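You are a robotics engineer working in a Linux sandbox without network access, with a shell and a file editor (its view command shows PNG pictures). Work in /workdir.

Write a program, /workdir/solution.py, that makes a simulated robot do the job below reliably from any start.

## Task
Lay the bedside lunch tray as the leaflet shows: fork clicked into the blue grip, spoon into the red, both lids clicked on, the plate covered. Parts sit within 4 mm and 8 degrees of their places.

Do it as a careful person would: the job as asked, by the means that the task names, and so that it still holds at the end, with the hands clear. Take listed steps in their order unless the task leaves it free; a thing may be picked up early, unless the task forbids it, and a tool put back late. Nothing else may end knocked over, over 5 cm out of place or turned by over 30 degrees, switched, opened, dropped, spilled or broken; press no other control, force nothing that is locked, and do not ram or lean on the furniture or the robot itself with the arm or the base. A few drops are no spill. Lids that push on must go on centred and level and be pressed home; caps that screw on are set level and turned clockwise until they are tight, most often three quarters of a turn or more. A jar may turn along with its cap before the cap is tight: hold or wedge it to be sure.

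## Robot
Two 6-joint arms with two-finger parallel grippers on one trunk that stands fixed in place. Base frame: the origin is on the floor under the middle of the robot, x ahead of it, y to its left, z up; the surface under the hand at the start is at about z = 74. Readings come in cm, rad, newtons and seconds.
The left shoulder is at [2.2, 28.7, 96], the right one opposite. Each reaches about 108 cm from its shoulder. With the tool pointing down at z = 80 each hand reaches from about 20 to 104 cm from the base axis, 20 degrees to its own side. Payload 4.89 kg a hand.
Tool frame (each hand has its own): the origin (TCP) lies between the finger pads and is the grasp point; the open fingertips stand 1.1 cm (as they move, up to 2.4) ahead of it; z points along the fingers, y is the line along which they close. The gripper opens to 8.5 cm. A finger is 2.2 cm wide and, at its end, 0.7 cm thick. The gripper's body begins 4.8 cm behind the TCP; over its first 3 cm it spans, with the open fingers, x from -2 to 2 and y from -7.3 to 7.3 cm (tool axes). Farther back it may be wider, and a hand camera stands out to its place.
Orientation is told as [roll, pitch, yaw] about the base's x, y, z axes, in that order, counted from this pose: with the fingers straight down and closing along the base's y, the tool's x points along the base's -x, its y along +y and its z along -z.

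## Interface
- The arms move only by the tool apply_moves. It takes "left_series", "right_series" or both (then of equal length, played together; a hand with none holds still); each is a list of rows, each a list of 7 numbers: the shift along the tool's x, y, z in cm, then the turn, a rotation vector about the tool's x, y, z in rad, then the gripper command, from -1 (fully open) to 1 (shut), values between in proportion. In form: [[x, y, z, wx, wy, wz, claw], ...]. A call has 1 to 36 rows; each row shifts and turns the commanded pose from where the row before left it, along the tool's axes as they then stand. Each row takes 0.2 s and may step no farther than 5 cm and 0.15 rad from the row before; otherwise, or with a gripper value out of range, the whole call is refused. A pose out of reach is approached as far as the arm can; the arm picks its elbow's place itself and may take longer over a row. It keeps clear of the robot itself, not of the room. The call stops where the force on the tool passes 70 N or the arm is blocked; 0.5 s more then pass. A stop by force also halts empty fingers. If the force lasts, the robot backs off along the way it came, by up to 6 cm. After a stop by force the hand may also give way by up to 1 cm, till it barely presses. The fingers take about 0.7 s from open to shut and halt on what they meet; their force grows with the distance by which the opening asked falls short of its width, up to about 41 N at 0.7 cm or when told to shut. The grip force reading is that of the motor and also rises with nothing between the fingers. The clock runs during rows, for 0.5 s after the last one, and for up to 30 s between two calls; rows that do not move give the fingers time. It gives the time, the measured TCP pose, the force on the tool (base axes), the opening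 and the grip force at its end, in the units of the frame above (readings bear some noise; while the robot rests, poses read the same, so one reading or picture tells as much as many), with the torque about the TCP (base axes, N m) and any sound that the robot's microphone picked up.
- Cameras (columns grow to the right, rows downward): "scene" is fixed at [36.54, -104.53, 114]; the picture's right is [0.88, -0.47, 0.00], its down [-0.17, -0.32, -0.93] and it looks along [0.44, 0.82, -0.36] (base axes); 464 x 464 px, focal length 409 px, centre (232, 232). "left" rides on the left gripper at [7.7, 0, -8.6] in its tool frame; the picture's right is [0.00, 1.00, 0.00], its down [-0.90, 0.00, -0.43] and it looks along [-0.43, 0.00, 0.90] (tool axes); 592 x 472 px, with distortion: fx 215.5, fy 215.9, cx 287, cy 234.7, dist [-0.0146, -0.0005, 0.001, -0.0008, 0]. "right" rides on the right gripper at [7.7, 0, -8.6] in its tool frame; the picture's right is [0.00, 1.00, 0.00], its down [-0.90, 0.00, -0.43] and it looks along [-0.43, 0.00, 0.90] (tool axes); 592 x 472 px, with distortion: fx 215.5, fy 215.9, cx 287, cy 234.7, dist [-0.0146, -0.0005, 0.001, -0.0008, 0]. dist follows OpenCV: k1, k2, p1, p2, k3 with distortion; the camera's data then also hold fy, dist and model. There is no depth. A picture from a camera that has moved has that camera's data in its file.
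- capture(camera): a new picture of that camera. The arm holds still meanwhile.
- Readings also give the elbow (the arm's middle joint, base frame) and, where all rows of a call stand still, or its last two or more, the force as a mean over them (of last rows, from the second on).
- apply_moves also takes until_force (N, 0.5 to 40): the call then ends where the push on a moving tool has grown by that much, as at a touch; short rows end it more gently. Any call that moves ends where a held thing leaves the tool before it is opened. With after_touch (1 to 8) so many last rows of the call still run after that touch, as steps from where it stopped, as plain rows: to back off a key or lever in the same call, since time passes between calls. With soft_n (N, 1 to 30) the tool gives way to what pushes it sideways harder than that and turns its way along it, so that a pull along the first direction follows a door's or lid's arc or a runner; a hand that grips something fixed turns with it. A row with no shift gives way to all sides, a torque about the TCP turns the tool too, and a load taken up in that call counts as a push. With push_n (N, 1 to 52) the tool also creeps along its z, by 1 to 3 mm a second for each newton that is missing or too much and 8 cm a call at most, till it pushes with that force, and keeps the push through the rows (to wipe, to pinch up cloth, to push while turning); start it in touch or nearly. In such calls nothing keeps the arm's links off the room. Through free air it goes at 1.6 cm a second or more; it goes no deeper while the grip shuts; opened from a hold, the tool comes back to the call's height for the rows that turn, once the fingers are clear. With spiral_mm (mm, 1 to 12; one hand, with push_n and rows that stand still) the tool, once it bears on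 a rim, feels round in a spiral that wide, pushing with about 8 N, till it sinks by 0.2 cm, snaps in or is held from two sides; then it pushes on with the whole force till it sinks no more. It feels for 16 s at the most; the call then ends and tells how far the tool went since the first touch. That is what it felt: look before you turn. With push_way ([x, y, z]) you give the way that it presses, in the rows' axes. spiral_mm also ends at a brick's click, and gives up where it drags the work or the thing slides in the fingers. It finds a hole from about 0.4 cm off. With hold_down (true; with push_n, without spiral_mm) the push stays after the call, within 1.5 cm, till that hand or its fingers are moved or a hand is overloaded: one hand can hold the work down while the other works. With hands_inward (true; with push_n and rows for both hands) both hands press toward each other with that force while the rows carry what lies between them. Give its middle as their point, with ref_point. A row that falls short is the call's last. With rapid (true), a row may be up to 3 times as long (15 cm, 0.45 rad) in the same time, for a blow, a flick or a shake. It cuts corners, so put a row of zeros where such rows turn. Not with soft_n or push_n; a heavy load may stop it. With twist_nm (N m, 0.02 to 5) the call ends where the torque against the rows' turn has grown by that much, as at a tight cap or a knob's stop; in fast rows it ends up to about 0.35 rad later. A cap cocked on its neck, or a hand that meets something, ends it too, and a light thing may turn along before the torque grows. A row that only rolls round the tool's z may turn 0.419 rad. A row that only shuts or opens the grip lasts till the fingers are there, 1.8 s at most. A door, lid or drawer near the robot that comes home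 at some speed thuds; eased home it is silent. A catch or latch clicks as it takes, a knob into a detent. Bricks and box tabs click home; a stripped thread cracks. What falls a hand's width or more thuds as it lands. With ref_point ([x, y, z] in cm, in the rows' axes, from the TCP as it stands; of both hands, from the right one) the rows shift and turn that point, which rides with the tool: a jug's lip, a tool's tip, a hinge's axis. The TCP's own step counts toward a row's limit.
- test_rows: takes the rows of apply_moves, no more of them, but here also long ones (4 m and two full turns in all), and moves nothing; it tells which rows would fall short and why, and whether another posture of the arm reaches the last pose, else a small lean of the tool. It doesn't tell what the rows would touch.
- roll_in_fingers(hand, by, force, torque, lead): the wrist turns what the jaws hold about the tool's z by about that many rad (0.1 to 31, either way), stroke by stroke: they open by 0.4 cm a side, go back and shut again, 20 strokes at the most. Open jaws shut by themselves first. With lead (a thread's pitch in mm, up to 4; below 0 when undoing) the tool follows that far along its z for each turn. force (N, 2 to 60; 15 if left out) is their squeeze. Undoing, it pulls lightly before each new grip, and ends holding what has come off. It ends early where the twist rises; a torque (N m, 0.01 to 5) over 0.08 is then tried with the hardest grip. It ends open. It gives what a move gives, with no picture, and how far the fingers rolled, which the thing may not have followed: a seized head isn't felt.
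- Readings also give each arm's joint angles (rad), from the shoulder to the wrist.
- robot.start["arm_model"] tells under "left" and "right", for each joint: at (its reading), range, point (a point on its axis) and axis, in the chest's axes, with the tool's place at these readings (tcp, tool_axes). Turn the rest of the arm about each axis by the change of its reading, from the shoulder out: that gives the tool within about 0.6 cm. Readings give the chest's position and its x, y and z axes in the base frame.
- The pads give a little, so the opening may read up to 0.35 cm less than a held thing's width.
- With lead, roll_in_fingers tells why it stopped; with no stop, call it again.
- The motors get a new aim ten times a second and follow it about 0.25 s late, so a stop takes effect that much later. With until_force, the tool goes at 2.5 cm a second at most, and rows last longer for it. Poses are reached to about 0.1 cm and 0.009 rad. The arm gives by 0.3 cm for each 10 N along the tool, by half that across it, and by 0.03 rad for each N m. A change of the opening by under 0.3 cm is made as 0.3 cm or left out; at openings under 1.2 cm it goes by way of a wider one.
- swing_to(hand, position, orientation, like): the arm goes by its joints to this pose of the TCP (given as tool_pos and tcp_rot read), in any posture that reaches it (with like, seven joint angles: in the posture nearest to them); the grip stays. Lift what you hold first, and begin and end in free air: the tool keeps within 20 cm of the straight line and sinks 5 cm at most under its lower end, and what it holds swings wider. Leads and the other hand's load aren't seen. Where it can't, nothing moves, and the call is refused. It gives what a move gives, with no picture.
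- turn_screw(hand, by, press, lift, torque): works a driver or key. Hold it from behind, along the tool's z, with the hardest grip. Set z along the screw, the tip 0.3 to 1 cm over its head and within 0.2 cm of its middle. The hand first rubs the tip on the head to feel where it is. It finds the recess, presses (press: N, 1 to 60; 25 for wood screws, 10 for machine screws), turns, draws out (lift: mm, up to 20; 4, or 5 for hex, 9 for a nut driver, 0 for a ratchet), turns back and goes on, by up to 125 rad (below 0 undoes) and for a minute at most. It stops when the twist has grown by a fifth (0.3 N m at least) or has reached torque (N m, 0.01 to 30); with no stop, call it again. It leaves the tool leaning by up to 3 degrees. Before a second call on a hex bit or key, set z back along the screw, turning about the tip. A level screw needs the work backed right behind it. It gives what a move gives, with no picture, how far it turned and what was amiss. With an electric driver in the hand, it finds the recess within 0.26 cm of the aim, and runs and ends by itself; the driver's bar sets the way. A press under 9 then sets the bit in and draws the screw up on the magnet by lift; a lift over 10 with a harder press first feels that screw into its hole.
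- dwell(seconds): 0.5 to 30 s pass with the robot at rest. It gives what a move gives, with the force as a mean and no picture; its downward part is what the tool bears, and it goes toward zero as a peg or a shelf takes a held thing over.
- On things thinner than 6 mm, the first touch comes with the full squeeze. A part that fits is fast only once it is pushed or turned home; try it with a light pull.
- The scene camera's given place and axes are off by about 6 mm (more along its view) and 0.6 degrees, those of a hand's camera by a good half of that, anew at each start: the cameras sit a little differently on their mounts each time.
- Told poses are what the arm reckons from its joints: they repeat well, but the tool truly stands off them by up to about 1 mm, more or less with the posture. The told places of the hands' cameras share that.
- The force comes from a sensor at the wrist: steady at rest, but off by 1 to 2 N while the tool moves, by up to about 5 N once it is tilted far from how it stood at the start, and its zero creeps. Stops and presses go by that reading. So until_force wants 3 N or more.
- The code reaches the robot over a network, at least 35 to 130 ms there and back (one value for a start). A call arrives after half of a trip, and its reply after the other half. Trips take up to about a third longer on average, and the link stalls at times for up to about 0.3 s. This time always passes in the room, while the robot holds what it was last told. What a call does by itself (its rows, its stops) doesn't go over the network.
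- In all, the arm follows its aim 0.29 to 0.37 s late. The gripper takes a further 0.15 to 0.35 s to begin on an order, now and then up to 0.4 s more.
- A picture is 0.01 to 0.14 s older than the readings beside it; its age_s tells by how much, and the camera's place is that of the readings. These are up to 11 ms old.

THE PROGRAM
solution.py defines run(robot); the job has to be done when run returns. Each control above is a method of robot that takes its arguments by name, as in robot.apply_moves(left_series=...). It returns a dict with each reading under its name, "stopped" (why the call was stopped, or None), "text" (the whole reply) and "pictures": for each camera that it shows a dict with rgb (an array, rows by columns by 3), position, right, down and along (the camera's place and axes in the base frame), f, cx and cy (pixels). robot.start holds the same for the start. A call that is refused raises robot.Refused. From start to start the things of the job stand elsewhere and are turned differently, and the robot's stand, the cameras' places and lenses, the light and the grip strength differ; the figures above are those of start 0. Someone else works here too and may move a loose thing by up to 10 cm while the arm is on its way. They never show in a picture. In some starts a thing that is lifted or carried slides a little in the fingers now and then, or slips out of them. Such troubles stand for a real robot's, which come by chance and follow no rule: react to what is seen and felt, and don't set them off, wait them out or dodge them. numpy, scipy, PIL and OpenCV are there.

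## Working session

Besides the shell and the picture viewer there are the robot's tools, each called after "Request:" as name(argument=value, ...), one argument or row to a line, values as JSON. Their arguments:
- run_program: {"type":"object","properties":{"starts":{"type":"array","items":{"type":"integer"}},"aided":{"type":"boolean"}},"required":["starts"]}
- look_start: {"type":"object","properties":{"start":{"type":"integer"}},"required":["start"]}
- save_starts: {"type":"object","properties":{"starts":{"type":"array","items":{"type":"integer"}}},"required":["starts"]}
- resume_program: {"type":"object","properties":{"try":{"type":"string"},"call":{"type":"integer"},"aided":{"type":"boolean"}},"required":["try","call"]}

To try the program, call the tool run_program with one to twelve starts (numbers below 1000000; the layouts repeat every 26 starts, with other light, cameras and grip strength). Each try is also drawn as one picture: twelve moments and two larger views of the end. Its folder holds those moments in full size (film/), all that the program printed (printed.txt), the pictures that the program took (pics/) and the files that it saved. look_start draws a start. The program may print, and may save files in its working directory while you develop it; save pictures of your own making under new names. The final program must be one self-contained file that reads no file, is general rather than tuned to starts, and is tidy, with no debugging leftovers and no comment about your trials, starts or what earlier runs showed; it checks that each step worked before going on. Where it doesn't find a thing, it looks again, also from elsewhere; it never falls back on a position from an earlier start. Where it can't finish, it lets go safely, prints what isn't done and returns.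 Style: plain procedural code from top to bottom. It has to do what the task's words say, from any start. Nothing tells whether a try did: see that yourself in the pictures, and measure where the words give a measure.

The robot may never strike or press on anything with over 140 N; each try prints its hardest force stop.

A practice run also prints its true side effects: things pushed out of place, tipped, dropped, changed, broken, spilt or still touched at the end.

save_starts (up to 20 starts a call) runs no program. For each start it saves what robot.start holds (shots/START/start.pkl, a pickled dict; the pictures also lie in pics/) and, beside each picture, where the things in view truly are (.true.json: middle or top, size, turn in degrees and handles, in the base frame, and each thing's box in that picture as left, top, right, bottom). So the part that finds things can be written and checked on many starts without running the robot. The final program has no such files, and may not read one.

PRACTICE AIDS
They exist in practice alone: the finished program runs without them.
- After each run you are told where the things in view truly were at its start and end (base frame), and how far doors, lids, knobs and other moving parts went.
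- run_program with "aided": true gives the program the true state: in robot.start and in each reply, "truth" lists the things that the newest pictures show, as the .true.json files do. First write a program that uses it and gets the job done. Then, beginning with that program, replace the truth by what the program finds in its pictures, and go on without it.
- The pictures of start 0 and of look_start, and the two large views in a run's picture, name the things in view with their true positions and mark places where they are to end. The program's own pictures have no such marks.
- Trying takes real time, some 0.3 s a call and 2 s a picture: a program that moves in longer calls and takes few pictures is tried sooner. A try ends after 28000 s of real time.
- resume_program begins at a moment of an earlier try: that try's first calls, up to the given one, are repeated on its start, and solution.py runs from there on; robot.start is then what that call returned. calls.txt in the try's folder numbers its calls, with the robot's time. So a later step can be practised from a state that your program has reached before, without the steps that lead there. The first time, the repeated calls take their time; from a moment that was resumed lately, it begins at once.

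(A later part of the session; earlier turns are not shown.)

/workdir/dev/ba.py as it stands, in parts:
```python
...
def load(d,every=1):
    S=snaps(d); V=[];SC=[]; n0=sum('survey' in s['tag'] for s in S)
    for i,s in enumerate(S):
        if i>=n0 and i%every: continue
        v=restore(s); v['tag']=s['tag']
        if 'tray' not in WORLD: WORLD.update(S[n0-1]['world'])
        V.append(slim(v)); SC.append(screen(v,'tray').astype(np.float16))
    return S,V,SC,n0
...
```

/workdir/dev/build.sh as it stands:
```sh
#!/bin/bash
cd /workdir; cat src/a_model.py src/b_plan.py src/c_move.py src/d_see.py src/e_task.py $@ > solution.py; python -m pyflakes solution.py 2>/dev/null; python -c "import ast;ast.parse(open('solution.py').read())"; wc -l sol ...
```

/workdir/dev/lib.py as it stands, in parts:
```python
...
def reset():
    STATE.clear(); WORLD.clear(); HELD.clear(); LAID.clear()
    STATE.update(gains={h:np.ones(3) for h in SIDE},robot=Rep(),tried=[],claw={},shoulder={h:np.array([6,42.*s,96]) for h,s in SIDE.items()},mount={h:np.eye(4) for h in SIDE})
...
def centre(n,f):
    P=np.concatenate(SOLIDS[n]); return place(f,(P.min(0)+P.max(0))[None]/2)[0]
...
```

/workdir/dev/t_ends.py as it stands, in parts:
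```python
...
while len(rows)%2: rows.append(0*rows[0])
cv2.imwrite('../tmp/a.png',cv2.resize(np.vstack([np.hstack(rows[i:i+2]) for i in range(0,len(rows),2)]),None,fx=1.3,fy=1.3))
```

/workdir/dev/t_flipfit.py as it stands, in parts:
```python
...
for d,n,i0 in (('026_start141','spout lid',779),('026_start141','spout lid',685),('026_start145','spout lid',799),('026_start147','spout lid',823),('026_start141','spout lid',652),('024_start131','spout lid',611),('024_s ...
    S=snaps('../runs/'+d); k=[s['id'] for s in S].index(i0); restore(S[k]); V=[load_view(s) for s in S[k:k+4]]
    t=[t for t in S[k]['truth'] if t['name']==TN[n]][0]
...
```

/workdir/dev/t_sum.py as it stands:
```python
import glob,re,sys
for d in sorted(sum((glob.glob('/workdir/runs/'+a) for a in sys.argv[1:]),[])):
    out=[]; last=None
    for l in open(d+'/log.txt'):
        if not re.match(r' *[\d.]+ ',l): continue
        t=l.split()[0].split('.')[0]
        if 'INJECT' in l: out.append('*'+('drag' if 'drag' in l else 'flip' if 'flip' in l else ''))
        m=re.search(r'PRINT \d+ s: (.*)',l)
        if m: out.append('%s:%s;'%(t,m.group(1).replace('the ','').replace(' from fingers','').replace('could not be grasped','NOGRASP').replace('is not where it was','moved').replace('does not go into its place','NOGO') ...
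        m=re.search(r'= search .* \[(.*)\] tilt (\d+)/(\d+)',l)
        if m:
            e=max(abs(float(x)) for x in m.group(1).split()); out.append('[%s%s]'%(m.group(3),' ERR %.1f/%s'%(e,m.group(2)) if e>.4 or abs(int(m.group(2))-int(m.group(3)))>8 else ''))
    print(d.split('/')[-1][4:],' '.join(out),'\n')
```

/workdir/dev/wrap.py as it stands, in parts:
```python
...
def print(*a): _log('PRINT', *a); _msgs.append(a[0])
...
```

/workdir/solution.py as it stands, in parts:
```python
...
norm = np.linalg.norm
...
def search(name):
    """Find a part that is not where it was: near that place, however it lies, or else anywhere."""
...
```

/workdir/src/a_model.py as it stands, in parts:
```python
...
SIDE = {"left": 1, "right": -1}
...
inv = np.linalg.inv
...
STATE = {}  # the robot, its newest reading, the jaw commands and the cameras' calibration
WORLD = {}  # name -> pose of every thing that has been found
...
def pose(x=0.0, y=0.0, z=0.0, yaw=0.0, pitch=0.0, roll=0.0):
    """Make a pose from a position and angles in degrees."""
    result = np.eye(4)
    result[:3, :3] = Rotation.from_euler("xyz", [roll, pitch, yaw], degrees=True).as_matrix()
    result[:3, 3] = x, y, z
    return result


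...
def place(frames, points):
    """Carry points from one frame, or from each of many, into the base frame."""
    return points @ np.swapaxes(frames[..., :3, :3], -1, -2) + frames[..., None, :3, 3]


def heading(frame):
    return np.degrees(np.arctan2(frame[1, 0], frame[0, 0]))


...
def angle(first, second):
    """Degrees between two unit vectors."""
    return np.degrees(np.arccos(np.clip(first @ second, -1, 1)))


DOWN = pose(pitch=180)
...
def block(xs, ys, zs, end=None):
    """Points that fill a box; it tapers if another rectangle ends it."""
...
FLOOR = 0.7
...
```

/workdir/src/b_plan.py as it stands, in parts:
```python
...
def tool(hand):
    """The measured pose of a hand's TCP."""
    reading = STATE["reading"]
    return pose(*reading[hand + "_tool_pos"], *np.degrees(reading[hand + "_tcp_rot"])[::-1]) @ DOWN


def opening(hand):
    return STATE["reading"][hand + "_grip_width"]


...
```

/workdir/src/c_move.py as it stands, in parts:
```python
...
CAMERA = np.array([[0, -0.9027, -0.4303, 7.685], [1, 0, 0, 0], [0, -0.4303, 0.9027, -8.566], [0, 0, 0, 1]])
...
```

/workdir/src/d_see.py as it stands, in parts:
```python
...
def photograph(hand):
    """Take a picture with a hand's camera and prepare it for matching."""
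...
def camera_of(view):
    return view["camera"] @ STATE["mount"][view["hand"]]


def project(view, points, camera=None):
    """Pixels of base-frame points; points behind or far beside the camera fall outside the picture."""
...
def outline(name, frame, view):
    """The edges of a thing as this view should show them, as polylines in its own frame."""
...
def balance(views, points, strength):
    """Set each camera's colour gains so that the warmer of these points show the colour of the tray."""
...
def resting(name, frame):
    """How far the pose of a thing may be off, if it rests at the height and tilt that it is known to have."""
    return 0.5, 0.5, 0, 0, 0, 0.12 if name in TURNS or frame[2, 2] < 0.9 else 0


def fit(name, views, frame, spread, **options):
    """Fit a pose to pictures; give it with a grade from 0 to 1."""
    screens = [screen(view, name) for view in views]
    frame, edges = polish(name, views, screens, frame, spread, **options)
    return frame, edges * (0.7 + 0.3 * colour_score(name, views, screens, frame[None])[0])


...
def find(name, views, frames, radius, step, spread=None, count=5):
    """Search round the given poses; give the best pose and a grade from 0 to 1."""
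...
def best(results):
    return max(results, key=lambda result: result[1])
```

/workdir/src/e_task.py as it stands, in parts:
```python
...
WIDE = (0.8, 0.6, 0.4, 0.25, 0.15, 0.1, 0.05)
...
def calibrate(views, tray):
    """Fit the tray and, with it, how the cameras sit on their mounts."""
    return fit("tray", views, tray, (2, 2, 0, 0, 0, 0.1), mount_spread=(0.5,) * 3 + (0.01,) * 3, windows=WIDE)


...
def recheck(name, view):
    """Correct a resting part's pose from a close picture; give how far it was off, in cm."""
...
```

```bash
cd /workdir/dev; cat > ends_029.txt <<'EOF'
1008: 74.1 4.7 75.5 -90;70.0 15.2 76.3 -89;66.2 -10.0 77.1 -106;82.0 -7.8 77.2 -90;83.9 3.4 76.9 -10;84.0 10.9 76.2 -136;70.1 15.2 79.9 177;82.1 -7.9 79.7 165;84.1 19.2 77.2 -90;66.0 2.8 76.6 90;66.1 -1.8 76.6 -90;72.9 2.8 76.7 90;72.7 -1.8 76.5 90;66.2 -10.0 80.2 -142;82.1 -7.9 85.0 -91
1009: 74.5 -10.0 75.5 -90;70.5 0.5 76.3 -90;66.6 -24.7 77.1 -179;82.3 -22.5 77.2 91;84.4 -11.2 76.9 -85;84.3 -3.8 76.2 97;70.5 0.3 79.9 -90;82.3 -22.5 79.7 -111;84.5 4.4 77.2 -90;66.4 -11.7 76.6 90;66.4 -16.5 76.6 89;73.3 -11.7 76.7 90;73.0 -16.5 76.5 90;66.6 -24.7 80.2 -5;82.3 -22.5 85.0 -89
1010: 70.6 5.2 75.5 -90;66.6 15.7 76.3 -90;62.6 -9.4 77.1 -86;78.4 -7.3 77.2 -90;80.5 3.9 76.9 18;80.4 11.5 76.2 -83;66.7 15.7 79.9 -161;78.5 -7.4 79.7 -178;80.7 19.7 77.2 -90;62.6 3.4 76.6 90;62.5 -1.4 76.6 90;69.5 3.4 76.8 90;69.1 -1.4 76.5 90;62.6 -9.4 80.2 11;78.5 -7.4 85.0 -88
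1011: 69.0 6.5 75.5 -86;64.3 16.7 76.3 -86;62.0 -8.5 77.1 -89;77.6 -5.5 77.2 -88;78.9 5.9 76.9 -177;78.4 13.3 76.2 77;64.4 16.7 79.9 -141;77.7 -5.5 79.7 16;78.0 21.5 77.2 -86;61.0 4.2 76.6 94;61.4 -0.6 76.6 93;67.9 4.7 76.7 94;68.0 -0.3 76.5 93;62.0 -8.5 80.2 -150;77.7 -5.5 85.0 -82
1012: 66.7 -5.8 75.5 -89;62.6 4.6 76.3 -88;59.1 -20.6 77.1 -106;74.8 -18.1 77.2 -89;76.6 -6.8 76.9 81;76.5 0.6 76.2 135;62.7 4.7 79.9 -1;74.8 -18.0 79.7 -1;76.5 8.8 77.2 -88;58.7 -7.8 76.6 -89;58.8 -12.5 76.6 91;65.6 -7.6 76.8 91;65.4 -12.4 76.5 91;59.1 -20.6 80.2 -121;74.8 -18.0 85.0 -86
1013: 69.5 -10.0 75.5 -90;65.5 0.5 76.3 -89;61.5 -24.5 77.1 19;77.3 -22.4 77.2 -90;79.3 -11.3 76.9 -79;79.3 -3.9 76.2 97;65.5 0.6 79.9 -3;77.3 -22.5 79.7 -157;79.5 4.4 77.2 91;61.4 -11.8 76.6 90;61.4 -16.5 76.6 -90;68.3 -11.8 76.8 90;68.0 -16.5 76.5 90;61.5 -24.5 80.2 76;0 0 0 0
1014: 73.7 -13.2 75.5 -91;70.0 -2.6 76.3 -92;65.4 -27.6 77.1 -11;81.3 -26.0 77.2 -92;83.4 -14.6 76.9 -68;83.7 -7.3 76.2 106;70.0 -2.6 79.9 50;81.3 -25.9 79.7 167;84.1 1.0 77.2 -92;65.6 -14.8 76.6 -91;65.5 -19.5 76.6 -92;72.5 -15.0 76.7 89;72.1 -19.7 76.5 89;65.4 -27.6 80.2 -162;81.3 -25.9 85.0 -90
1015: 66.4 1.3 75.5 -91;62.7 11.8 76.3 -90;58.1 -13.0 77.1 -69;73.9 -11.3 77.2 89;76.3 -0.1 76.9 -180;76.4 7.3 76.2 -144;62.8 11.9 79.9 -58;74.0 -11.2 79.7 55;76.7 15.5 77.2 -91;58.3 -0.4 76.6 89;58.2 -5.1 76.6 89;65.2 -0.6 76.7 89;64.8 -5.2 76.5 89;58.1 -13.0 80.2 88;74.0 -11.2 85.0 -91
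EOF
python ends.py ends_029.txt; cd ..; python - <<'EOF'
import glob,cv2,numpy as np,json
def pics(d): return sorted((f for f in glob.glob(d+'/pics/*.png') if not f.split('/')[-1].startswith('000_')),key=lambda f:int(f.split('/')[-1].split('_')[0]))
def crop(f,p,r):
    j=json.load(open(f[:-4]+'.json')); R=np.array([j['right'],j['down'],j['along']]); l=R@(np.array(p)-j['position'])
    u,v=l[:2]/l[2]*j['f']+(j['cx'],j['cy']); s=r*j['f']/l[2]
    M=np.array([[150/s,0,150-150/s*u],[0,150/s,150-150/s*v]]); return cv2.warpAffine(cv2.imread(f),M,(300,300),flags=cv2.INTER_CUBIC)
rows=[]
P=pics('runs/029_start1013')[-4:]
rows.append(np.hstack([crop(f,(79.5,4.4,77.2),5) for f in P])); rows.append(np.hstack([crop(f,(77.3,-22.5,84),7) for f in P]))
P=pics('runs/029_start1014')[-4:]
rows.append(np.hstack([crop(f,(84.1,1.0,77.2),5) for f in P]))
cv2.imwrite('tmp/a.png',np.vstack(rows))
EOF
```

```text
1008 OK  worst mm: beaker 2.2 | deg: plate 1.0 | height mm: fork 0.5
1009 OK  worst mm: cover 2.0 | deg: holder 1.0 | height mm: fork 0.5
1010 OK  worst mm: beaker 1.4 | deg: spoutlid 2.0 | height mm: fork 0.5
1011 OK  worst mm: card 1.7 | deg: spoutlid 4.0 | height mm: fork 0.5
1012 OK  worst mm: cover 2.0 | deg: spoutlid 3.0 | height mm: fork 0.5
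1013 BAD worst mm: spoutlid 805.1 | deg: spoutlid 90.0 | height mm: spoutlid 850.0
1014 OK  worst mm: card 1.9 | deg: plate 1.0 | height mm: fork 0.5
1015 OK  worst mm: cover 2.2 | deg: plate 1.0 | height mm: fork 0.5
```

View /workdir/tmp/a.png

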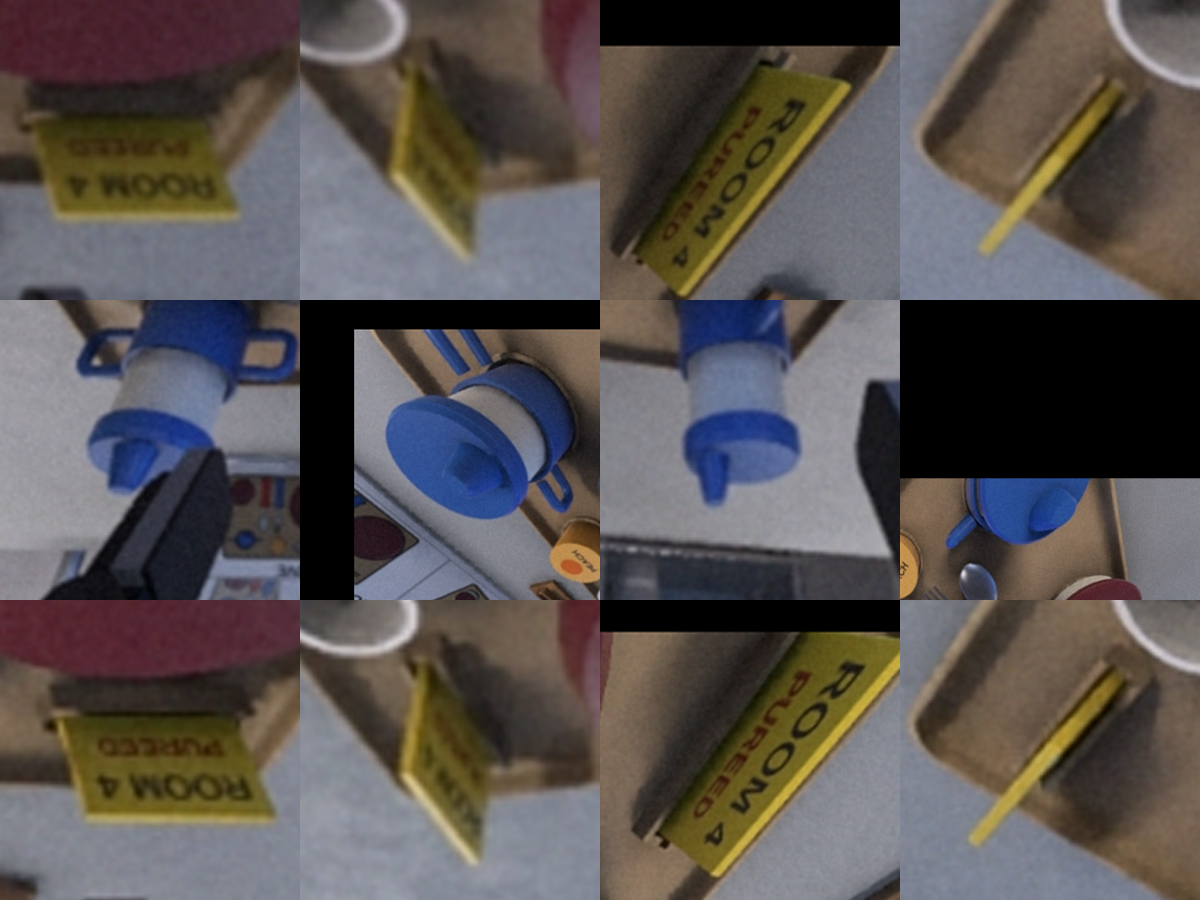

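```bash
cd /workdir/dev; cat > plain.py <<'EOF'
"""views of a try that ran without logging"""
exec(open('lib.py').read())
import json
def pics(d): return sorted((f for f in glob.glob('../runs/'+d+'/pics/*.png') if not f.split('/')[-1].startswith('000_')),key=lambda f:int(f.split('/')[-1].split('_')[0]))
def shots(d):
    t=[float(l.split()[1]) for l in open('../runs/'+d+'/calls.txt') if 'capture' in l]; P=pics(d); return list(zip(t,P[len(P)-len(t):]))
def plain_view(f):
    j=json.load(open(f[:-4]+'.json')); j['rgb']=cv2.imread(f)[...,::-1].copy(); h=f[:-4].split('_')[-1]
    C=pose(*j['position']); C[:3,:3]=np.c_[j['right'],j['down'],j['along']]; T=C@inv(CAMERA); r={}
    for s in SIDE:
        F=T if s==h else pose(46,50*SIDE[s],103)@DOWN
        r.update({s+'_tool_pos':F[:3,3],s+'_tcp_rot':Rotation.from_matrix((F@inv(DOWN))[:3,:3]).as_euler('xyz'),s+'_grip_width':8.5})
    STATE['robot'].p=j; STATE['reading']=r; return photograph(h)
def sheet(d,a,b,cols=4,w=320):
    I=[]
    for t,f in shots(d):
        if a<=t<=b: im=cv2.resize(cv2.imread(f)[:400],(w,w*400//592),interpolation=cv2.INTER_AREA); cv2.putText(im,'%.0f %s'%(t,f[:-4].split('_')[-1][0]),(3,14),0,.5,(0,255,255),1); I.append(im)
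    I+=[I[0]*0]*(-len(I)%cols); cv2.imwrite('../tmp/a.png',np.vstack([np.hstack(I[k:k+cols]) for k in range(0,len(I),cols)]))
EOF
cat > /tmp/t.py <<'EOF'
exec(open('plain.py').read())
for d,tr,bk,true in (('029_start1013',(69.5,-10,-90),(77.3,-22.5),None),('029_start1011',(69,6.5,-86),(77.7,-5.5),-82),('029_start1014',(73.7,-13.2,-91.5),(81.3,-25.9),-90)):
    reset(); V=[plain_view(f) for f in pics(d)[-4:]]; WORLD['tray']=pose(*tr[:2],74,tr[2])
    fit('tray',V,WORLD['tray'],(0.01,0.01,0,0,0,0.001),mount_spread=(0.5,)*3+(0.01,)*3,windows=WIDE)
    f,g=best(fit('spout lid',V,pose(*bk,83.3,tr[2]+y),(.5,.5,.5,.05,.05,.2),windows=WIDE) for y in (-15,0,15))
    print(d,'lid centre',centre('spout lid',f),'yaw %.1f tilt %.1f grade %.2f'%(heading(f),angle(f[:3,2],(0,0,1)),g),'beaker',bk,'true lid yaw',true)
sheet('029_start1009',170,335)
EOF
python /tmp/t.py; awk '$2>180 && $2<200 || $2>300 && $2<320' ../runs/029_start1009/calls.txt | tr '\n' ';'
```

```text
029_start1013 lid centre [ 77.289 -22.425  85.101] yaw -91.8 tilt 0.2 grade 0.69 beaker (77.3, -22.5) true lid yaw None
029_start1011 lid centre [77.708 -5.446 85.026] yaw -81.7 tilt 0.9 grade 0.67 beaker (77.7, -5.5) true lid yaw -82
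029_start1014 lid centre [ 81.299 -25.896  85.045] yaw -89.9 tilt 0.4 grade 0.70 beaker (81.3, -25.9) true lid yaw -90
73 180.8 s apply_moves;74 180.9 s capture;75 182.3 s apply_moves;76 183.4 s apply_moves;77 184.5 s apply_moves;78 184.6 s capture;79 187.8 s apply_moves;80 187.9 s capture;81 190.6 s apply_moves;82 190.7 s capture;83 192.1 s apply_moves;84 192.1 s capture;85 195.2 s apply_moves;86 195.2 s capture;136 300.7 s apply_moves;137 302.2 s apply_moves;138 302.3 s capture;139 310.5 s apply_moves;140 311.4 s apply_moves;141 311.4 s capture;142 312.7 s apply_moves;143 313.8 s apply_moves;144 314.9 s apply_moves;
```

View /workdir/tmp/a.png

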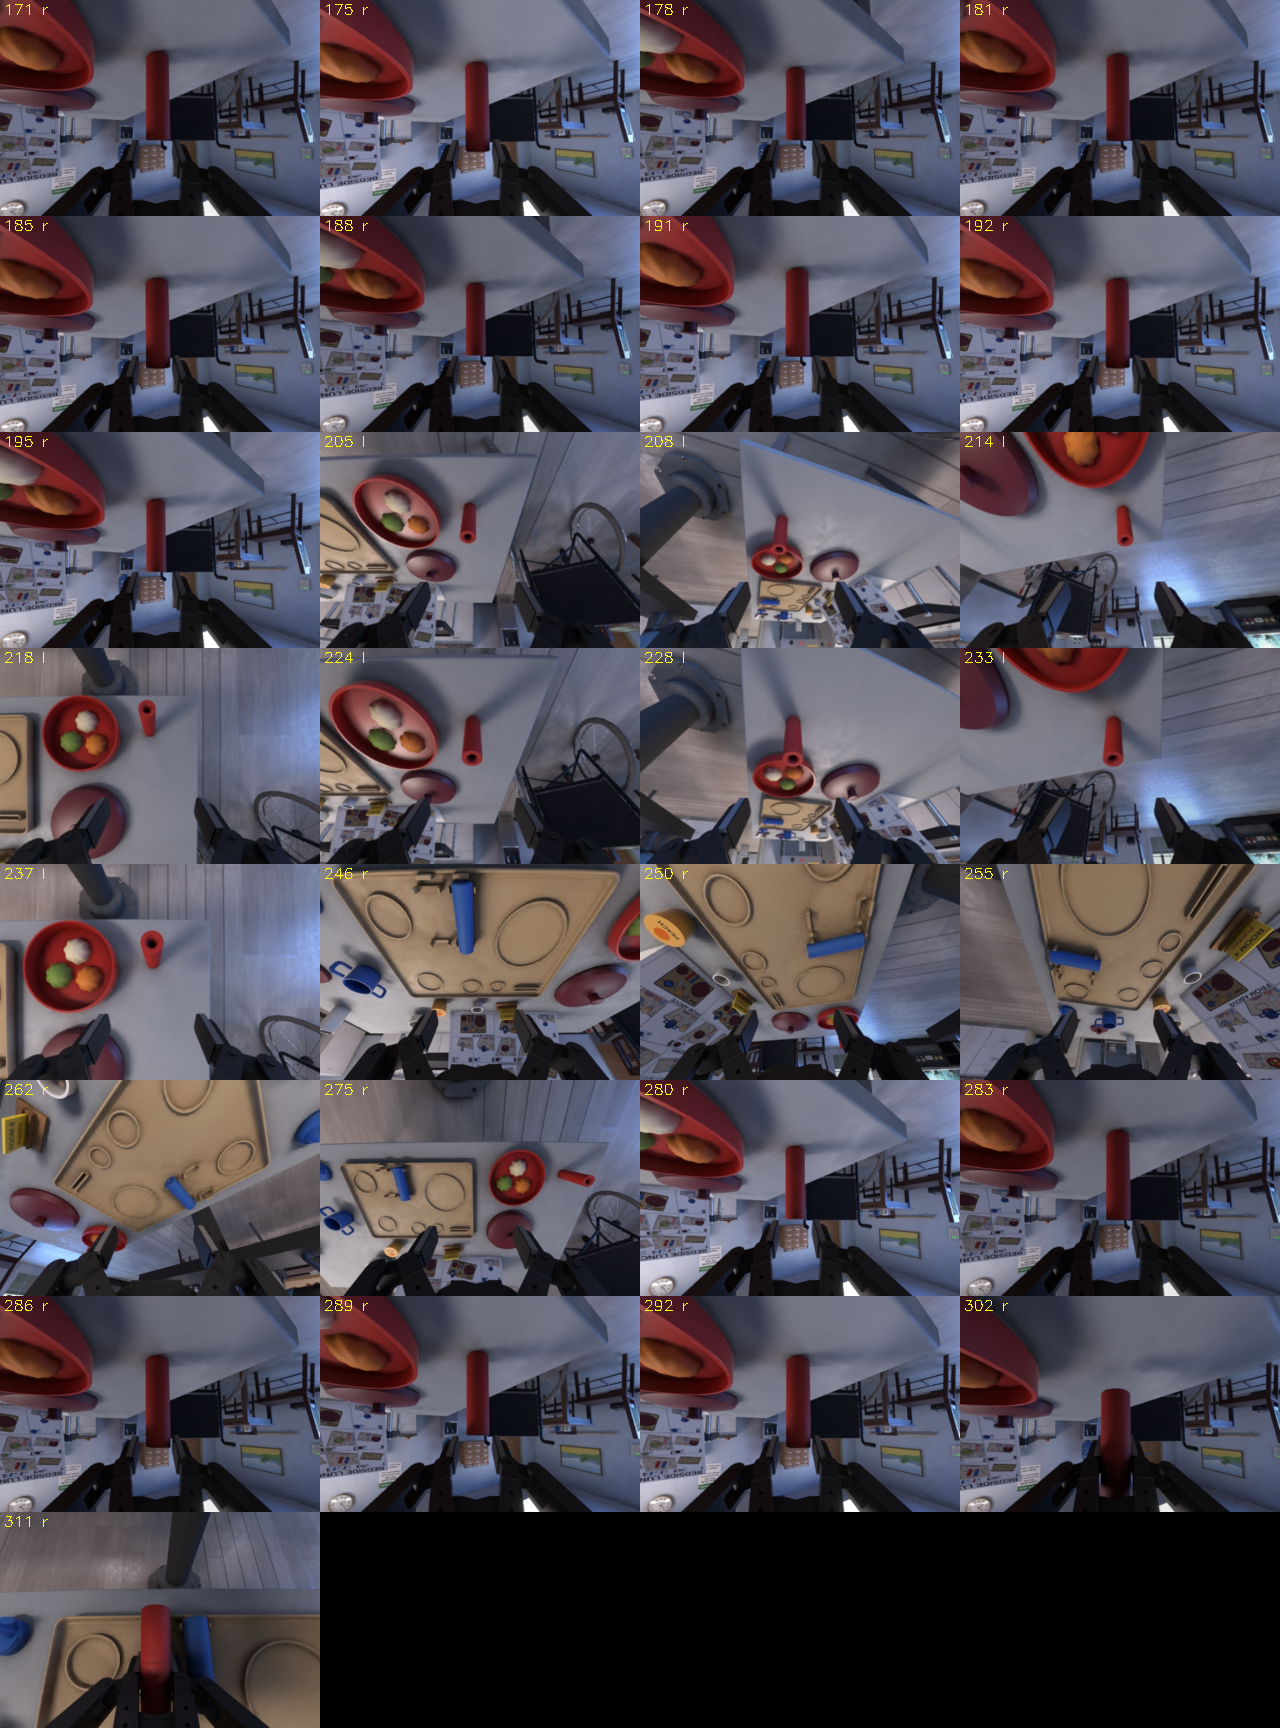

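```bash
cd /workdir/dev; cat > /tmp/t.py <<'EOF'
exec(open('plain.py').read())
d='029_start1009'; reset(); S=shots(d)
V=[plain_view(f) for t,f in S if t<104]; WORLD['tray']=pose(74.5,-10,74,-90)
balance(V,place(WORLD['tray'],block((-17,17),(-11,11),(FLOOR,FLOOR))),1.)
for _ in range(2): WORLD['tray'],g=calibrate(V,WORLD['tray'])
print(WORLD['tray'][:3,3],g,len(V))
WORLD.update({'plate':pose(65.5,23.1,74,-87),'cover':pose(85.8,23.8,74)})
T=pose(64.0,38.2,74); WORLD['red grip']=T; I=[]
for t,f in S:
    if 165<t<196 or 278<t<296:
        v=plain_view(f); b=WORLD['red grip']
        f1,g1=fit('red grip',[v],b,resting('red grip',b)); f2,g2=find('red grip',[v],[b],2.5,.3); f0,g0=fit('red grip',[v],T,resting('red grip',T))
        a=recheck('red grip',v); print('%.0f'%t,'cam',camera_of(v)[:3,3],'fit',f1[:2,3]-T[:2,3],'%.2f'%g1,'find',f2[:2,3]-T[:2,3],'%.2f'%g2,'from truth',f0[:2,3]-T[:2,3],'%.2f'%g0,'apart %.2f'%a)
        if len(I)<4 and t>174:
            im=cv2.imread(f); p=project(v,place(T,np.array([[0,0,5.]])))[0]; k=3.2
            M=np.array([[k,0,150-k*p[0]],[0,k,330-k*p[1]]]); im=cv2.warpAffine(im,M,(300,700),flags=cv2.INTER_CUBIC); im=(255*(im/255.)**.6).astype(np.uint8)
            for F,c in ((WORLD['red grip'],(0,255,255)),):
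                for l in outline('red grip',F,v): cv2.polylines(im,[(project(v,place(F,l))*k+M[:,2]).round().astype(np.int32)],False,c,1)
            I.append(im)
cv2.imwrite('../tmp/a.png',np.hstack(I))
EOF
python /tmp/t.py; awk '$2>292 && $2<420' ../runs/029_start1009/calls.txt | sed 's/apply_moves/m/;s/capture/C/;s/ s / /' | cut -d' ' -f2- | tr '\n' ';'
```

```text
[ 74.519 -10.045  74.   ] 0.6853616147299486 16
168 cam [49.8   29.854 83.341] fit [ 0.016 -0.142] 0.57 find [ 0.022 -0.139] 0.57 from truth [ 0.016 -0.142] 0.57 apart 0.14
171 cam [52.471 31.035 83.452] fit [ 0.01  -0.158] 0.56 find [ 0.013 -0.156] 0.56 from truth [ 0.01  -0.157] 0.56 apart 0.02
175 cam [52.41  31.045 82.221] fit [ 0.036 -0.149] 0.56 find [ 0.036 -0.149] 0.56 from truth [ 0.036 -0.149] 0.56 apart 0.03
178 cam [49.82  29.755 83.331] fit [-0.023 -0.182] 0.55 find [2.559 1.032] 0.65 from truth [-0.023 -0.182] 0.55 apart 2.79
181 cam [52.22  30.855 83.331] fit [2.108 0.85 ] 0.60 find [2.096 0.844] 0.60 from truth [-0.016 -0.168] 0.55 apart 0.49
185 cam [52.46  31.034 82.19 ] fit [1.994 0.787] 0.51 find [ 0.042 -0.137] 0.59 from truth [ 0.04  -0.138] 0.59 apart 2.29
188 cam [49.78  29.755 83.421] fit [-0.008 -0.171] 0.54 find [2.52 1.02] 0.61 from truth [-0.008 -0.171] 0.54 apart 2.73
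191 cam [52.454 30.929 83.402] fit [2.062 0.8  ] 0.58 find [2.049 0.794] 0.58 from truth [ 0.017 -0.18 ] 0.56 apart 0.51
192 cam [52.379 31.046 82.181] fit [1.982 0.785] 0.48 find [ 0.033 -0.131] 0.57 from truth [ 0.03  -0.132] 0.56 apart 2.23
195 cam [49.81  29.734 83.308] fit [-0.032 -0.143] 0.53 find [2.361 0.996] 0.61 from truth [-0.032 -0.143] 0.54 apart 2.59
280 cam [49.598 30.306 83.429] fit [2.894 1.074] 0.63 find [2.945 1.099] 0.64 from truth [-0.005 -0.174] 0.53 apart 0.54
283 cam [52.378 31.416 83.439] fit [2.378 0.876] 0.60 find [2.355 0.865] 0.60 from truth [-0.021 -0.177] 0.58 apart 0.55
286 cam [52.497 31.548 82.333] fit [2.14  0.755] 0.51 find [ 0.035 -0.151] 0.59 from truth [ 0.032 -0.153] 0.59 apart 2.56
289 cam [51.607 31.078 83.46 ] fit [-0.043 -0.184] 0.53 find [-0.039 -0.182] 0.53 from truth [-0.043 -0.184] 0.53 apart 0.08
292 cam [52.466 31.529 82.272] fit [-0.009 -0.162] 0.57 find [-0.008 -0.161] 0.57 from truth [-0.008 -0.161] 0.57 apart 0.04
292.4 m;292.4 C;295.6 m;296.7 m;297.9 m;299.0 m;300.7 m;302.2 m;302.3 C;310.5 m;311.4 m;311.4 C;312.7 m;313.8 m;314.9 m;323.0 m;324.1 m;326.0 m;327.5 m;329.2 m;331.0 m;332.3 m;338.1 m;340.3 m;340.4 C;343.6 m;343.6 C;349.0 m;349.1 C;352.9 m;352.9 C;358.8 m;358.9 C;362.1 m;362.1 C;367.5 m;367.6 C;371.4 m;371.5 C;374.9 m;376.8 m;380.6 m;380.6 C;383.8 m;383.9 C;389.3 m;389.4 C;396.8 m;396.9 C;402.4 m;409.5 m;409.6 C;411.5 m;415.7 m;415.7 C;417.1 m;417.2 C;
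```

View /workdir/tmp/a.png

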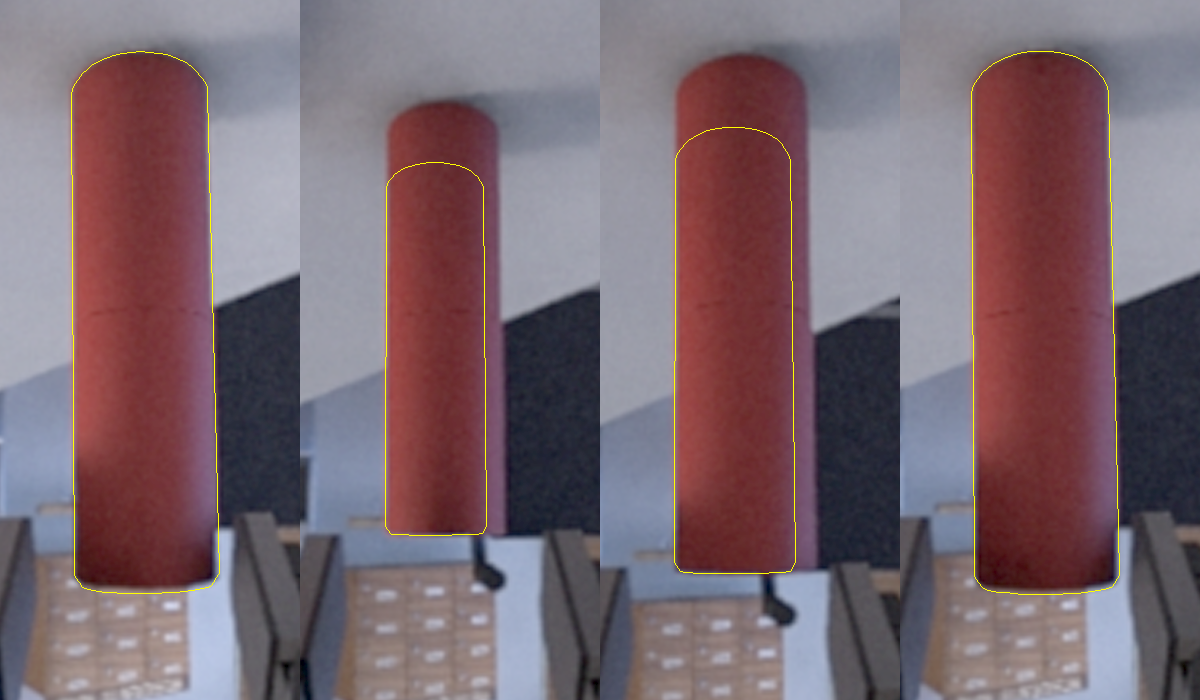

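```bash
cd /workdir; cp solution.py tmp/solution_v8_16of16.py; cp -r src tmp/src_v8; dev/build.sh dev/wrap.py
```

```text
1745 solution.py
```

Request:
run_program(
  starts=[1001,1009,1010,1013,1015],
  aided=true,
)

```text
start 1001: the program ran to its end; ended at 1052 s after 577 calls; force stops 0; side effects: none; picture: runs/030_start1001/film.png
truly, at the start (base frame, cm): bedside tray middle [68.5, -9.4, 75.5], turned -93.0 degrees; lipped plate middle [61.9, 23.4, 75.6], turned -78.0 degrees; pea soup bowl middle [82.5, -39.3, 76.3], turned -84.0 degrees; two-handled holder middle [88.3, -54.2, 76.5], turned 12.0 degrees; peach dessert pot middle [89.5, -9.5, 76.2], turned 69.0 degrees; tablet cup middle [92.7, -21.7, 75.5], turned -174.0 degrees; plate cover middle [89.2, 27.7, 76.8], turned -61.0 degrees; feeding beaker middle [71.5, -53.3, 78.6], turned -156.0 degrees; diet card middle [92.9, 6.7, 77.3], turned -70.0 degrees; weighted grip middle [79.7, 43.6, 79.0], turned -40.0 degrees; weighted grip middle [69.0, 43.5, 79.0], turned 133.0 degrees; short fork middle [55.5, -51.5, 75.8], turned -12.0 degrees; short spoon middle [60.5, -52.3, 75.5], turned -12.0 degrees; soup bowl lid middle [97.4, -41.2, 75.5], turned -123.0 degrees; spout lid middle [57.5, -37.1, 75.7], turned -106.0 degrees; cutlery rest middle [58.1, -51.3, 74.7], turned -102.0 degrees
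truly, at the end (base frame, cm): bedside tray middle [68.4, -9.3, 75.5], turned -93.0 degrees; lipped plate middle [65.1, 1.5, 76.3], turned -93.0 degrees; pea soup bowl middle [59.7, -23.5, 77.1], turned -82.0 degrees; two-handled holder middle [75.7, -22.2, 77.2], turned 88.0 degrees; peach dessert pot middle [78.2, -11.1, 76.9], turned 92.0 degrees; tablet cup middle [78.6, -3.7, 76.2], turned -128.0 degrees; plate cover middle [65.0, 1.6, 79.9], turned -64.0 degrees; feeding beaker middle [75.7, -22.2, 79.7], turned -158.0 degrees; diet card middle [79.2, 4.6, 77.2], turned -93.0 degrees; weighted grip middle [60.3, -10.6, 76.6], turned 87.0 degrees; weighted grip middle [60.0, -15.4, 76.6], turned 87.0 degrees; short fork middle [67.2, -11.0, 76.8], turned 87.0 degrees; short spoon middle [66.6, -15.7, 76.5], turned 87.0 degrees; soup bowl lid middle [59.7, -23.5, 80.2], turned -125.0 degrees; spout lid middle [75.7, -22.2, 85.0], turned -89.0 degrees; cutlery rest middle [58.1, -51.3, 74.7], turned -102.0 degrees
2 problems; the tray is laid cpu 140

start 1009: the program ran to its end; ended at 951 s after 512 calls; force stops 0; side effects: none; picture: runs/030_start1009/film.png
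truly, at the start (base frame, cm): bedside tray middle [74.5, -10.0, 75.5], turned -90.0 degrees; lipped plate middle [65.5, 23.1, 75.6], turned -87.0 degrees; pea soup bowl middle [103.1, -32.0, 76.3], turned 180.0 degrees; two-handled holder middle [79.5, -38.0, 76.5], turned 24.0 degrees; peach dessert pot middle [93.1, -22.3, 76.2], turned -87.0 degrees; tablet cup middle [93.9, -9.5, 75.5], turned 48.0 degrees; plate cover middle [85.8, 23.8, 76.8], turned -88.0 degrees; feeding beaker middle [97.4, -61.3, 78.6], turned -110.0 degrees; diet card middle [95.2, 1.2, 77.3], turned -82.0 degrees; weighted grip middle [80.5, 40.2, 79.0], turned 55.0 degrees; weighted grip middle [64.0, 38.2, 79.0], turned -112.0 degrees; short fork middle [60.6, -50.5, 75.8], turned -10.0 degrees; short spoon middle [65.5, -51.0, 75.5], turned -10.0 degrees; soup bowl lid middle [77.8, -53.0, 75.5], turned -5.0 degrees; spout lid middle [62.9, -37.8, 75.7], turned -166.0 degrees; cutlery rest middle [63.1, -50.2, 74.7], turned -100.0 degrees
truly, at the end (base frame, cm): bedside tray middle [74.5, -10.0, 75.5], turned -90.0 degrees; lipped plate middle [70.5, 0.5, 76.3], turned -90.0 degrees; pea soup bowl middle [66.6, -24.6, 77.1], turned -179.0 degrees; two-handled holder middle [82.3, -22.5, 77.2], turned 91.0 degrees; peach dessert pot middle [84.3, -11.2, 76.9], turned -85.0 degrees; tablet cup middle [84.3, -3.8, 76.2], turned 91.0 degrees; plate cover middle [70.5, 0.3, 79.9], turned -89.0 degrees; feeding beaker middle [82.2, -22.6, 79.7], turned -111.0 degrees; diet card middle [84.5, 4.5, 77.2], turned -90.0 degrees; weighted grip middle [66.4, -11.8, 76.6], turned 90.0 degrees; weighted grip middle [66.4, -16.7, 76.6], turned -90.0 degrees; short fork middle [73.3, -11.8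, 76.7], turned 90.0 degrees; short spoon middle [73.0, -16.6, 76.5], turned 90.0 degrees; soup bowl lid middle [66.6, -24.6, 80.2], turned -5.0 degrees; spout lid middle [82.2, -22.6, 85.0], turned -89.0 degrees; cutlery rest middle [63.2, -50.2, 74.7], turned -100.0 degrees
1 problems; the tray is laid cpu 135

start 1010: the program ran to its end; ended at 1213 s after 625 calls; force stops 0; side effects: none; picture: runs/030_start1010/film.png
truly, at the start (base frame, cm): bedside tray middle [70.6, 5.4, 75.5], turned -90.0 degrees; lipped plate middle [62.1, 38.8, 75.6], turned -95.0 degrees; pea soup bowl middle [89.1, -23.3, 76.3], turned -86.0 degrees; two-handled holder middle [77.8, -24.9, 76.5], turned -88.0 degrees; peach dessert pot middle [78.2, -39.0, 76.2], turned 19.0 degrees; tablet cup middle [91.0, 7.0, 75.5], turned -53.0 degrees; plate cover middle [90.1, 39.8, 76.8], turned -161.0 degrees; feeding beaker middle [52.2, -41.2, 78.6], turned -178.0 degrees; diet card middle [92.0, 22.4, 77.3], turned -85.0 degrees; weighted grip middle [75.3, 32.2, 79.0], turned 37.0 degrees; weighted grip middle [70.6, 53.1, 79.0], turned 116.0 degrees; short fork middle [63.9, -39.7, 75.8], turned 1.0 degrees; short spoon middle [68.9, -39.3, 75.5], turned 1.0 degrees; soup bowl lid middle [95.4, -37.2, 75.5], turned 10.0 degrees; spout lid middle [68.4, -20.1, 75.7], turned 2.0 degrees; cutlery rest middle [66.4, -38.9, 74.7], turned -89.0 degrees
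truly, at the end (base frame, cm): bedside tray middle [70.6, 5.4, 75.5], turned -90.0 degrees; lipped plate middle [66.7, 15.9, 76.3], turned -90.0 degrees; pea soup bowl middle [62.6, -9.3, 77.1], turned -92.0 degrees; two-handled holder middle [78.4, -7.2, 77.2], turned -90.0 degrees; peach dessert pot middle [80.5, 4.0, 76.9], turned 12.0 degrees; tablet cup middle [80.5, 11.4, 76.2], turned -83.0 degrees; plate cover middle [66.7, 15.9, 79.9], turned -161.0 degrees; feeding beaker middle [78.5, -7.3, 79.7], turned -179.0 degrees; diet card middle [80.7, 19.8, 77.2], turned -90.0 degrees; weighted grip middle [62.5, 3.7, 76.6], turned 90.0 degrees; weighted grip middle [62.5, -1.2, 76.6], turned 91.0 degrees; short fork middle [69.4, 3.7, 76.7], turned 90.0 degrees; short spoon middle [69.1, -1.1, 76.5], turned 91.0 degrees; soup bowl lid middle [62.6, -9.3, 80.2], turned 2.0 degrees; spout lid middle [78.5, -7.3, 85.0], turned -89.0 degrees; cutlery rest middle [66.4, -38.9, 74.7], turned -89.0 degrees
3 problems; the tray is laid cpu 152

start 1013: the program ran to its end; ended at 1183 s after 605 calls; force stops 0; side effects: none; picture: runs/030_start1013/film.png
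truly, at the start (base frame, cm): bedside tray middle [69.5, -10.0, 75.5], turned -90.0 degrees; lipped plate middle [59.0, 27.7, 75.6], turned 72.0 degrees; pea soup bowl middle [84.5, -40.4, 76.3], turned 21.0 degrees; two-handled holder middle [72.5, -43.8, 76.5], turned -88.0 degrees; peach dessert pot middle [101.2, -37.4, 76.2], turned -59.0 degrees; tablet cup middle [88.7, -27.9, 75.5], turned 102.0 degrees; plate cover middle [90.1, 24.1, 76.8], turned -3.0 degrees; feeding beaker middle [96.9, -55.4, 78.6], turned -157.0 degrees; diet card middle [89.8, -2.0, 77.3], turned -88.0 degrees; weighted grip middle [76.9, 36.9, 79.0], turned 100.0 degrees; weighted grip middle [71.3, 44.4, 79.0], turned 148.0 degrees; short fork middle [56.9, -53.4, 75.8], turned 8.0 degrees; short spoon middle [61.8, -52.5, 75.5], turned 8.0 degrees; soup bowl lid middle [71.6, -60.0, 75.5], turned 76.0 degrees; spout lid middle [63.4, -39.4, 75.7], turned -83.0 degrees; cutlery rest middle [59.3, -52.4, 74.7], turned -82.0 degrees
truly, at the end (base frame, cm): bedside tray middle [69.5, -10.0, 75.5], turned -90.0 degrees; lipped plate middle [65.5, 0.6, 76.3], turned -90.0 degrees; pea soup bowl middle [61.5, -24.5, 77.1], turned 22.0 degrees; two-handled holder middle [77.3, -22.5, 77.2], turned -90.0 degrees; peach dessert pot middle [79.4, -11.2, 76.9], turned -79.0 degrees; tablet cup middle [79.3, -3.8, 76.2], turned 72.0 degrees; plate cover middle [65.5, 0.6, 79.9], turned -3.0 degrees; feeding beaker middle [77.2, -22.6, 79.7], turned -155.0 degrees; diet card middle [79.5, 4.5, 77.2], turned -90.0 degrees; weighted grip middle [61.4, -11.8, 76.6], turned 90.0 degrees; weighted grip middle [61.5, -16.5, 76.6], turned -90.0 degrees; short fork middle [68.3, -11.8, 76.8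], turned 90.0 degrees; short spoon middle [68.1, -16.5, 76.5], turned 90.0 degrees; soup bowl lid middle [61.5, -24.5, 80.2], turned 76.0 degrees; cutlery rest middle [59.3, -52.4, 74.7], turned -82.0 degrees
2 problems; the tray is laid cpu 147

start 1015: the program ran to its end; ended at 1007 s after 527 calls; force stops 0; side effects: none; picture: runs/030_start1015/film.png
truly, at the start (base frame, cm): bedside tray middle [66.4, 1.2, 75.5], turned -91.0 degrees; lipped plate middle [67.9, 33.8, 75.6], turned -92.0 degrees; pea soup bowl middle [88.3, -27.3, 76.3], turned -69.0 degrees; two-handled holder middle [70.5, -28.1, 76.5], turned 171.0 degrees; peach dessert pot middle [90.8, -6.2, 76.2], turned -179.0 degrees; tablet cup middle [90.8, -16.9, 75.5], turned -172.0 degrees; plate cover middle [97.9, 36.4, 76.8], turned -56.0 degrees; feeding beaker middle [58.7, -27.3, 78.6], turned 57.0 degrees; diet card middle [89.0, 4.3, 77.3], turned -102.0 degrees; weighted grip middle [61.0, 53.3, 79.0], turned -12.0 degrees; weighted grip middle [55.7, 54.3, 79.0], turned 73.0 degrees; short fork middle [57.2, -40.9, 75.8], turned -20.0 degrees; short spoon middle [62.0, -42.3, 75.5], turned -20.0 degrees; soup bowl lid middle [73.1, -48.7, 75.5], turned 92.0 degrees; spout lid middle [70.7, -39.2, 75.7], turned 95.0 degrees; cutlery rest middle [59.8, -41.0, 74.7], turned -110.0 degrees
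truly, at the end (base frame, cm): bedside tray middle [66.4, 1.2, 75.5], turned -91.0 degrees; lipped plate middle [62.6, 11.8, 76.3], turned -91.0 degrees; pea soup bowl middle [58.2, -13.1, 77.1], turned -69.0 degrees; two-handled holder middle [74.0, -11.3, 77.2], turned 89.0 degrees; peach dessert pot middle [76.3, -0.1, 76.9], turned -179.0 degrees; tablet cup middle [76.3, 7.3, 76.2], turned -153.0 degrees; plate cover middle [62.7, 11.9, 79.9], turned -61.0 degrees; feeding beaker middle [74.0, -11.2, 79.7], turned 8.0 degrees; diet card middle [76.7, 15.6, 77.2], turned -91.0 degrees; weighted grip middle [58.3, -0.4, 76.6], turned -90.0 degrees; weighted grip middle [58.2, -5.3, 76.6], turned 90.0 degrees; short fork middle [65.2, -0.5, 76.7], turned 89.0 degrees; short spoon middle [64.8, -5.4, 76.5], turned 89.0 degrees; soup bowl lid middle [58.2, -13.1, 80.2], turned 92.0 degrees; spout lid middle [74.0, -11.2, 85.0], turned -91.0 degrees; cutlery rest middle [59.8, -41.0, 74.7], turned -110.0 degrees
1 problems; the tray is laid cpu 147
```

```bash
cd /workdir/dev; cp ../tmp/solution_v8_16of16.py ../solution.py; python t_sum.py '030_*' | grep -v '^$'; cat > t_alt.py <<'EOF'
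import re,glob,sys,numpy as np
P=lambda l:(np.array(re.search(r'<(\S+) (\S+) ([-\d.]+)\|',l).groups(),float),float(re.search(r'>, ([\d.]+)\)',l).group(1)))
n=0;out=[]
for f in sorted(glob.glob('../runs/02[3-7]_*/log.txt')+glob.glob('../runs/03*/log.txt')):
    L=open(f).read().split('\n')
    for i,l in enumerate(L):
        if '= recheck (' in l and '= find' in L[i-1] and '= fit' in L[i-2] and 'ERR' in l:
            n+=1;(a,g),(b,h)=P(L[i-2]),P(L[i-1]); d=np.linalg.norm(a-b)
            e=np.linalg.norm(np.array(re.search(r'\[(.*?)\]',l).group(1).split(),float)[:2])
            if d>.5 and h>g: out.append((h/max(g,.01),'%s %s %s d%.1f %.2f>%.2f %s'%(f[8:11]+f[17:-8],l.split()[0],re.search(r'\((.*?)\)',l).group(1),d,g,h,('WRONG e%.1f'%e if e>.45 else 'right')if h>1.05*g else 'kept e%.1f'%e)))
print(n,len(out))
for r,s in sorted(out):
    if r<2.2: print('%.2f'%r,s)
EOF
python t_alt.py
```

```text
start1001 140:blue grip fell; [90] 503:pot moved; [0] 
start1009 441:cup moved; [0] 
start1010 213:fork fell; [90] 711:bowl fell; [10] 844:bowl lid fell; [0] 
start1013 633:plate fell; [4] 782:cover fell; [0] 
start1015 761:beaker fell; [90] 
2397 17
1.03 024126 3555.8 pot d0.6 0.34>0.35 kept e0.1
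1.03 024127 1717.7 cup d1.8 0.30>0.31 kept e0.1
1.05 026146 1150.7 card d0.6 0.65>0.68 kept e0.5
1.11 026146 1149.2 card d0.6 0.62>0.69 WRONG e0.5
1.13 024127 1719.9 cup d0.6 0.31>0.35 WRONG e0.5
1.15 024126 4337.6 pot d0.6 0.33>0.38 right
1.23 024126 4174.1 pot d0.5 0.31>0.38 right
1.25 023121 303.6 red grip d3.7 0.53>0.66 right
1.64 024129 2321.3 card d2.2 0.33>0.54 WRONG e1.4
1.71 024126 4012.2 pot d1.0 0.21>0.36 WRONG e0.7
```

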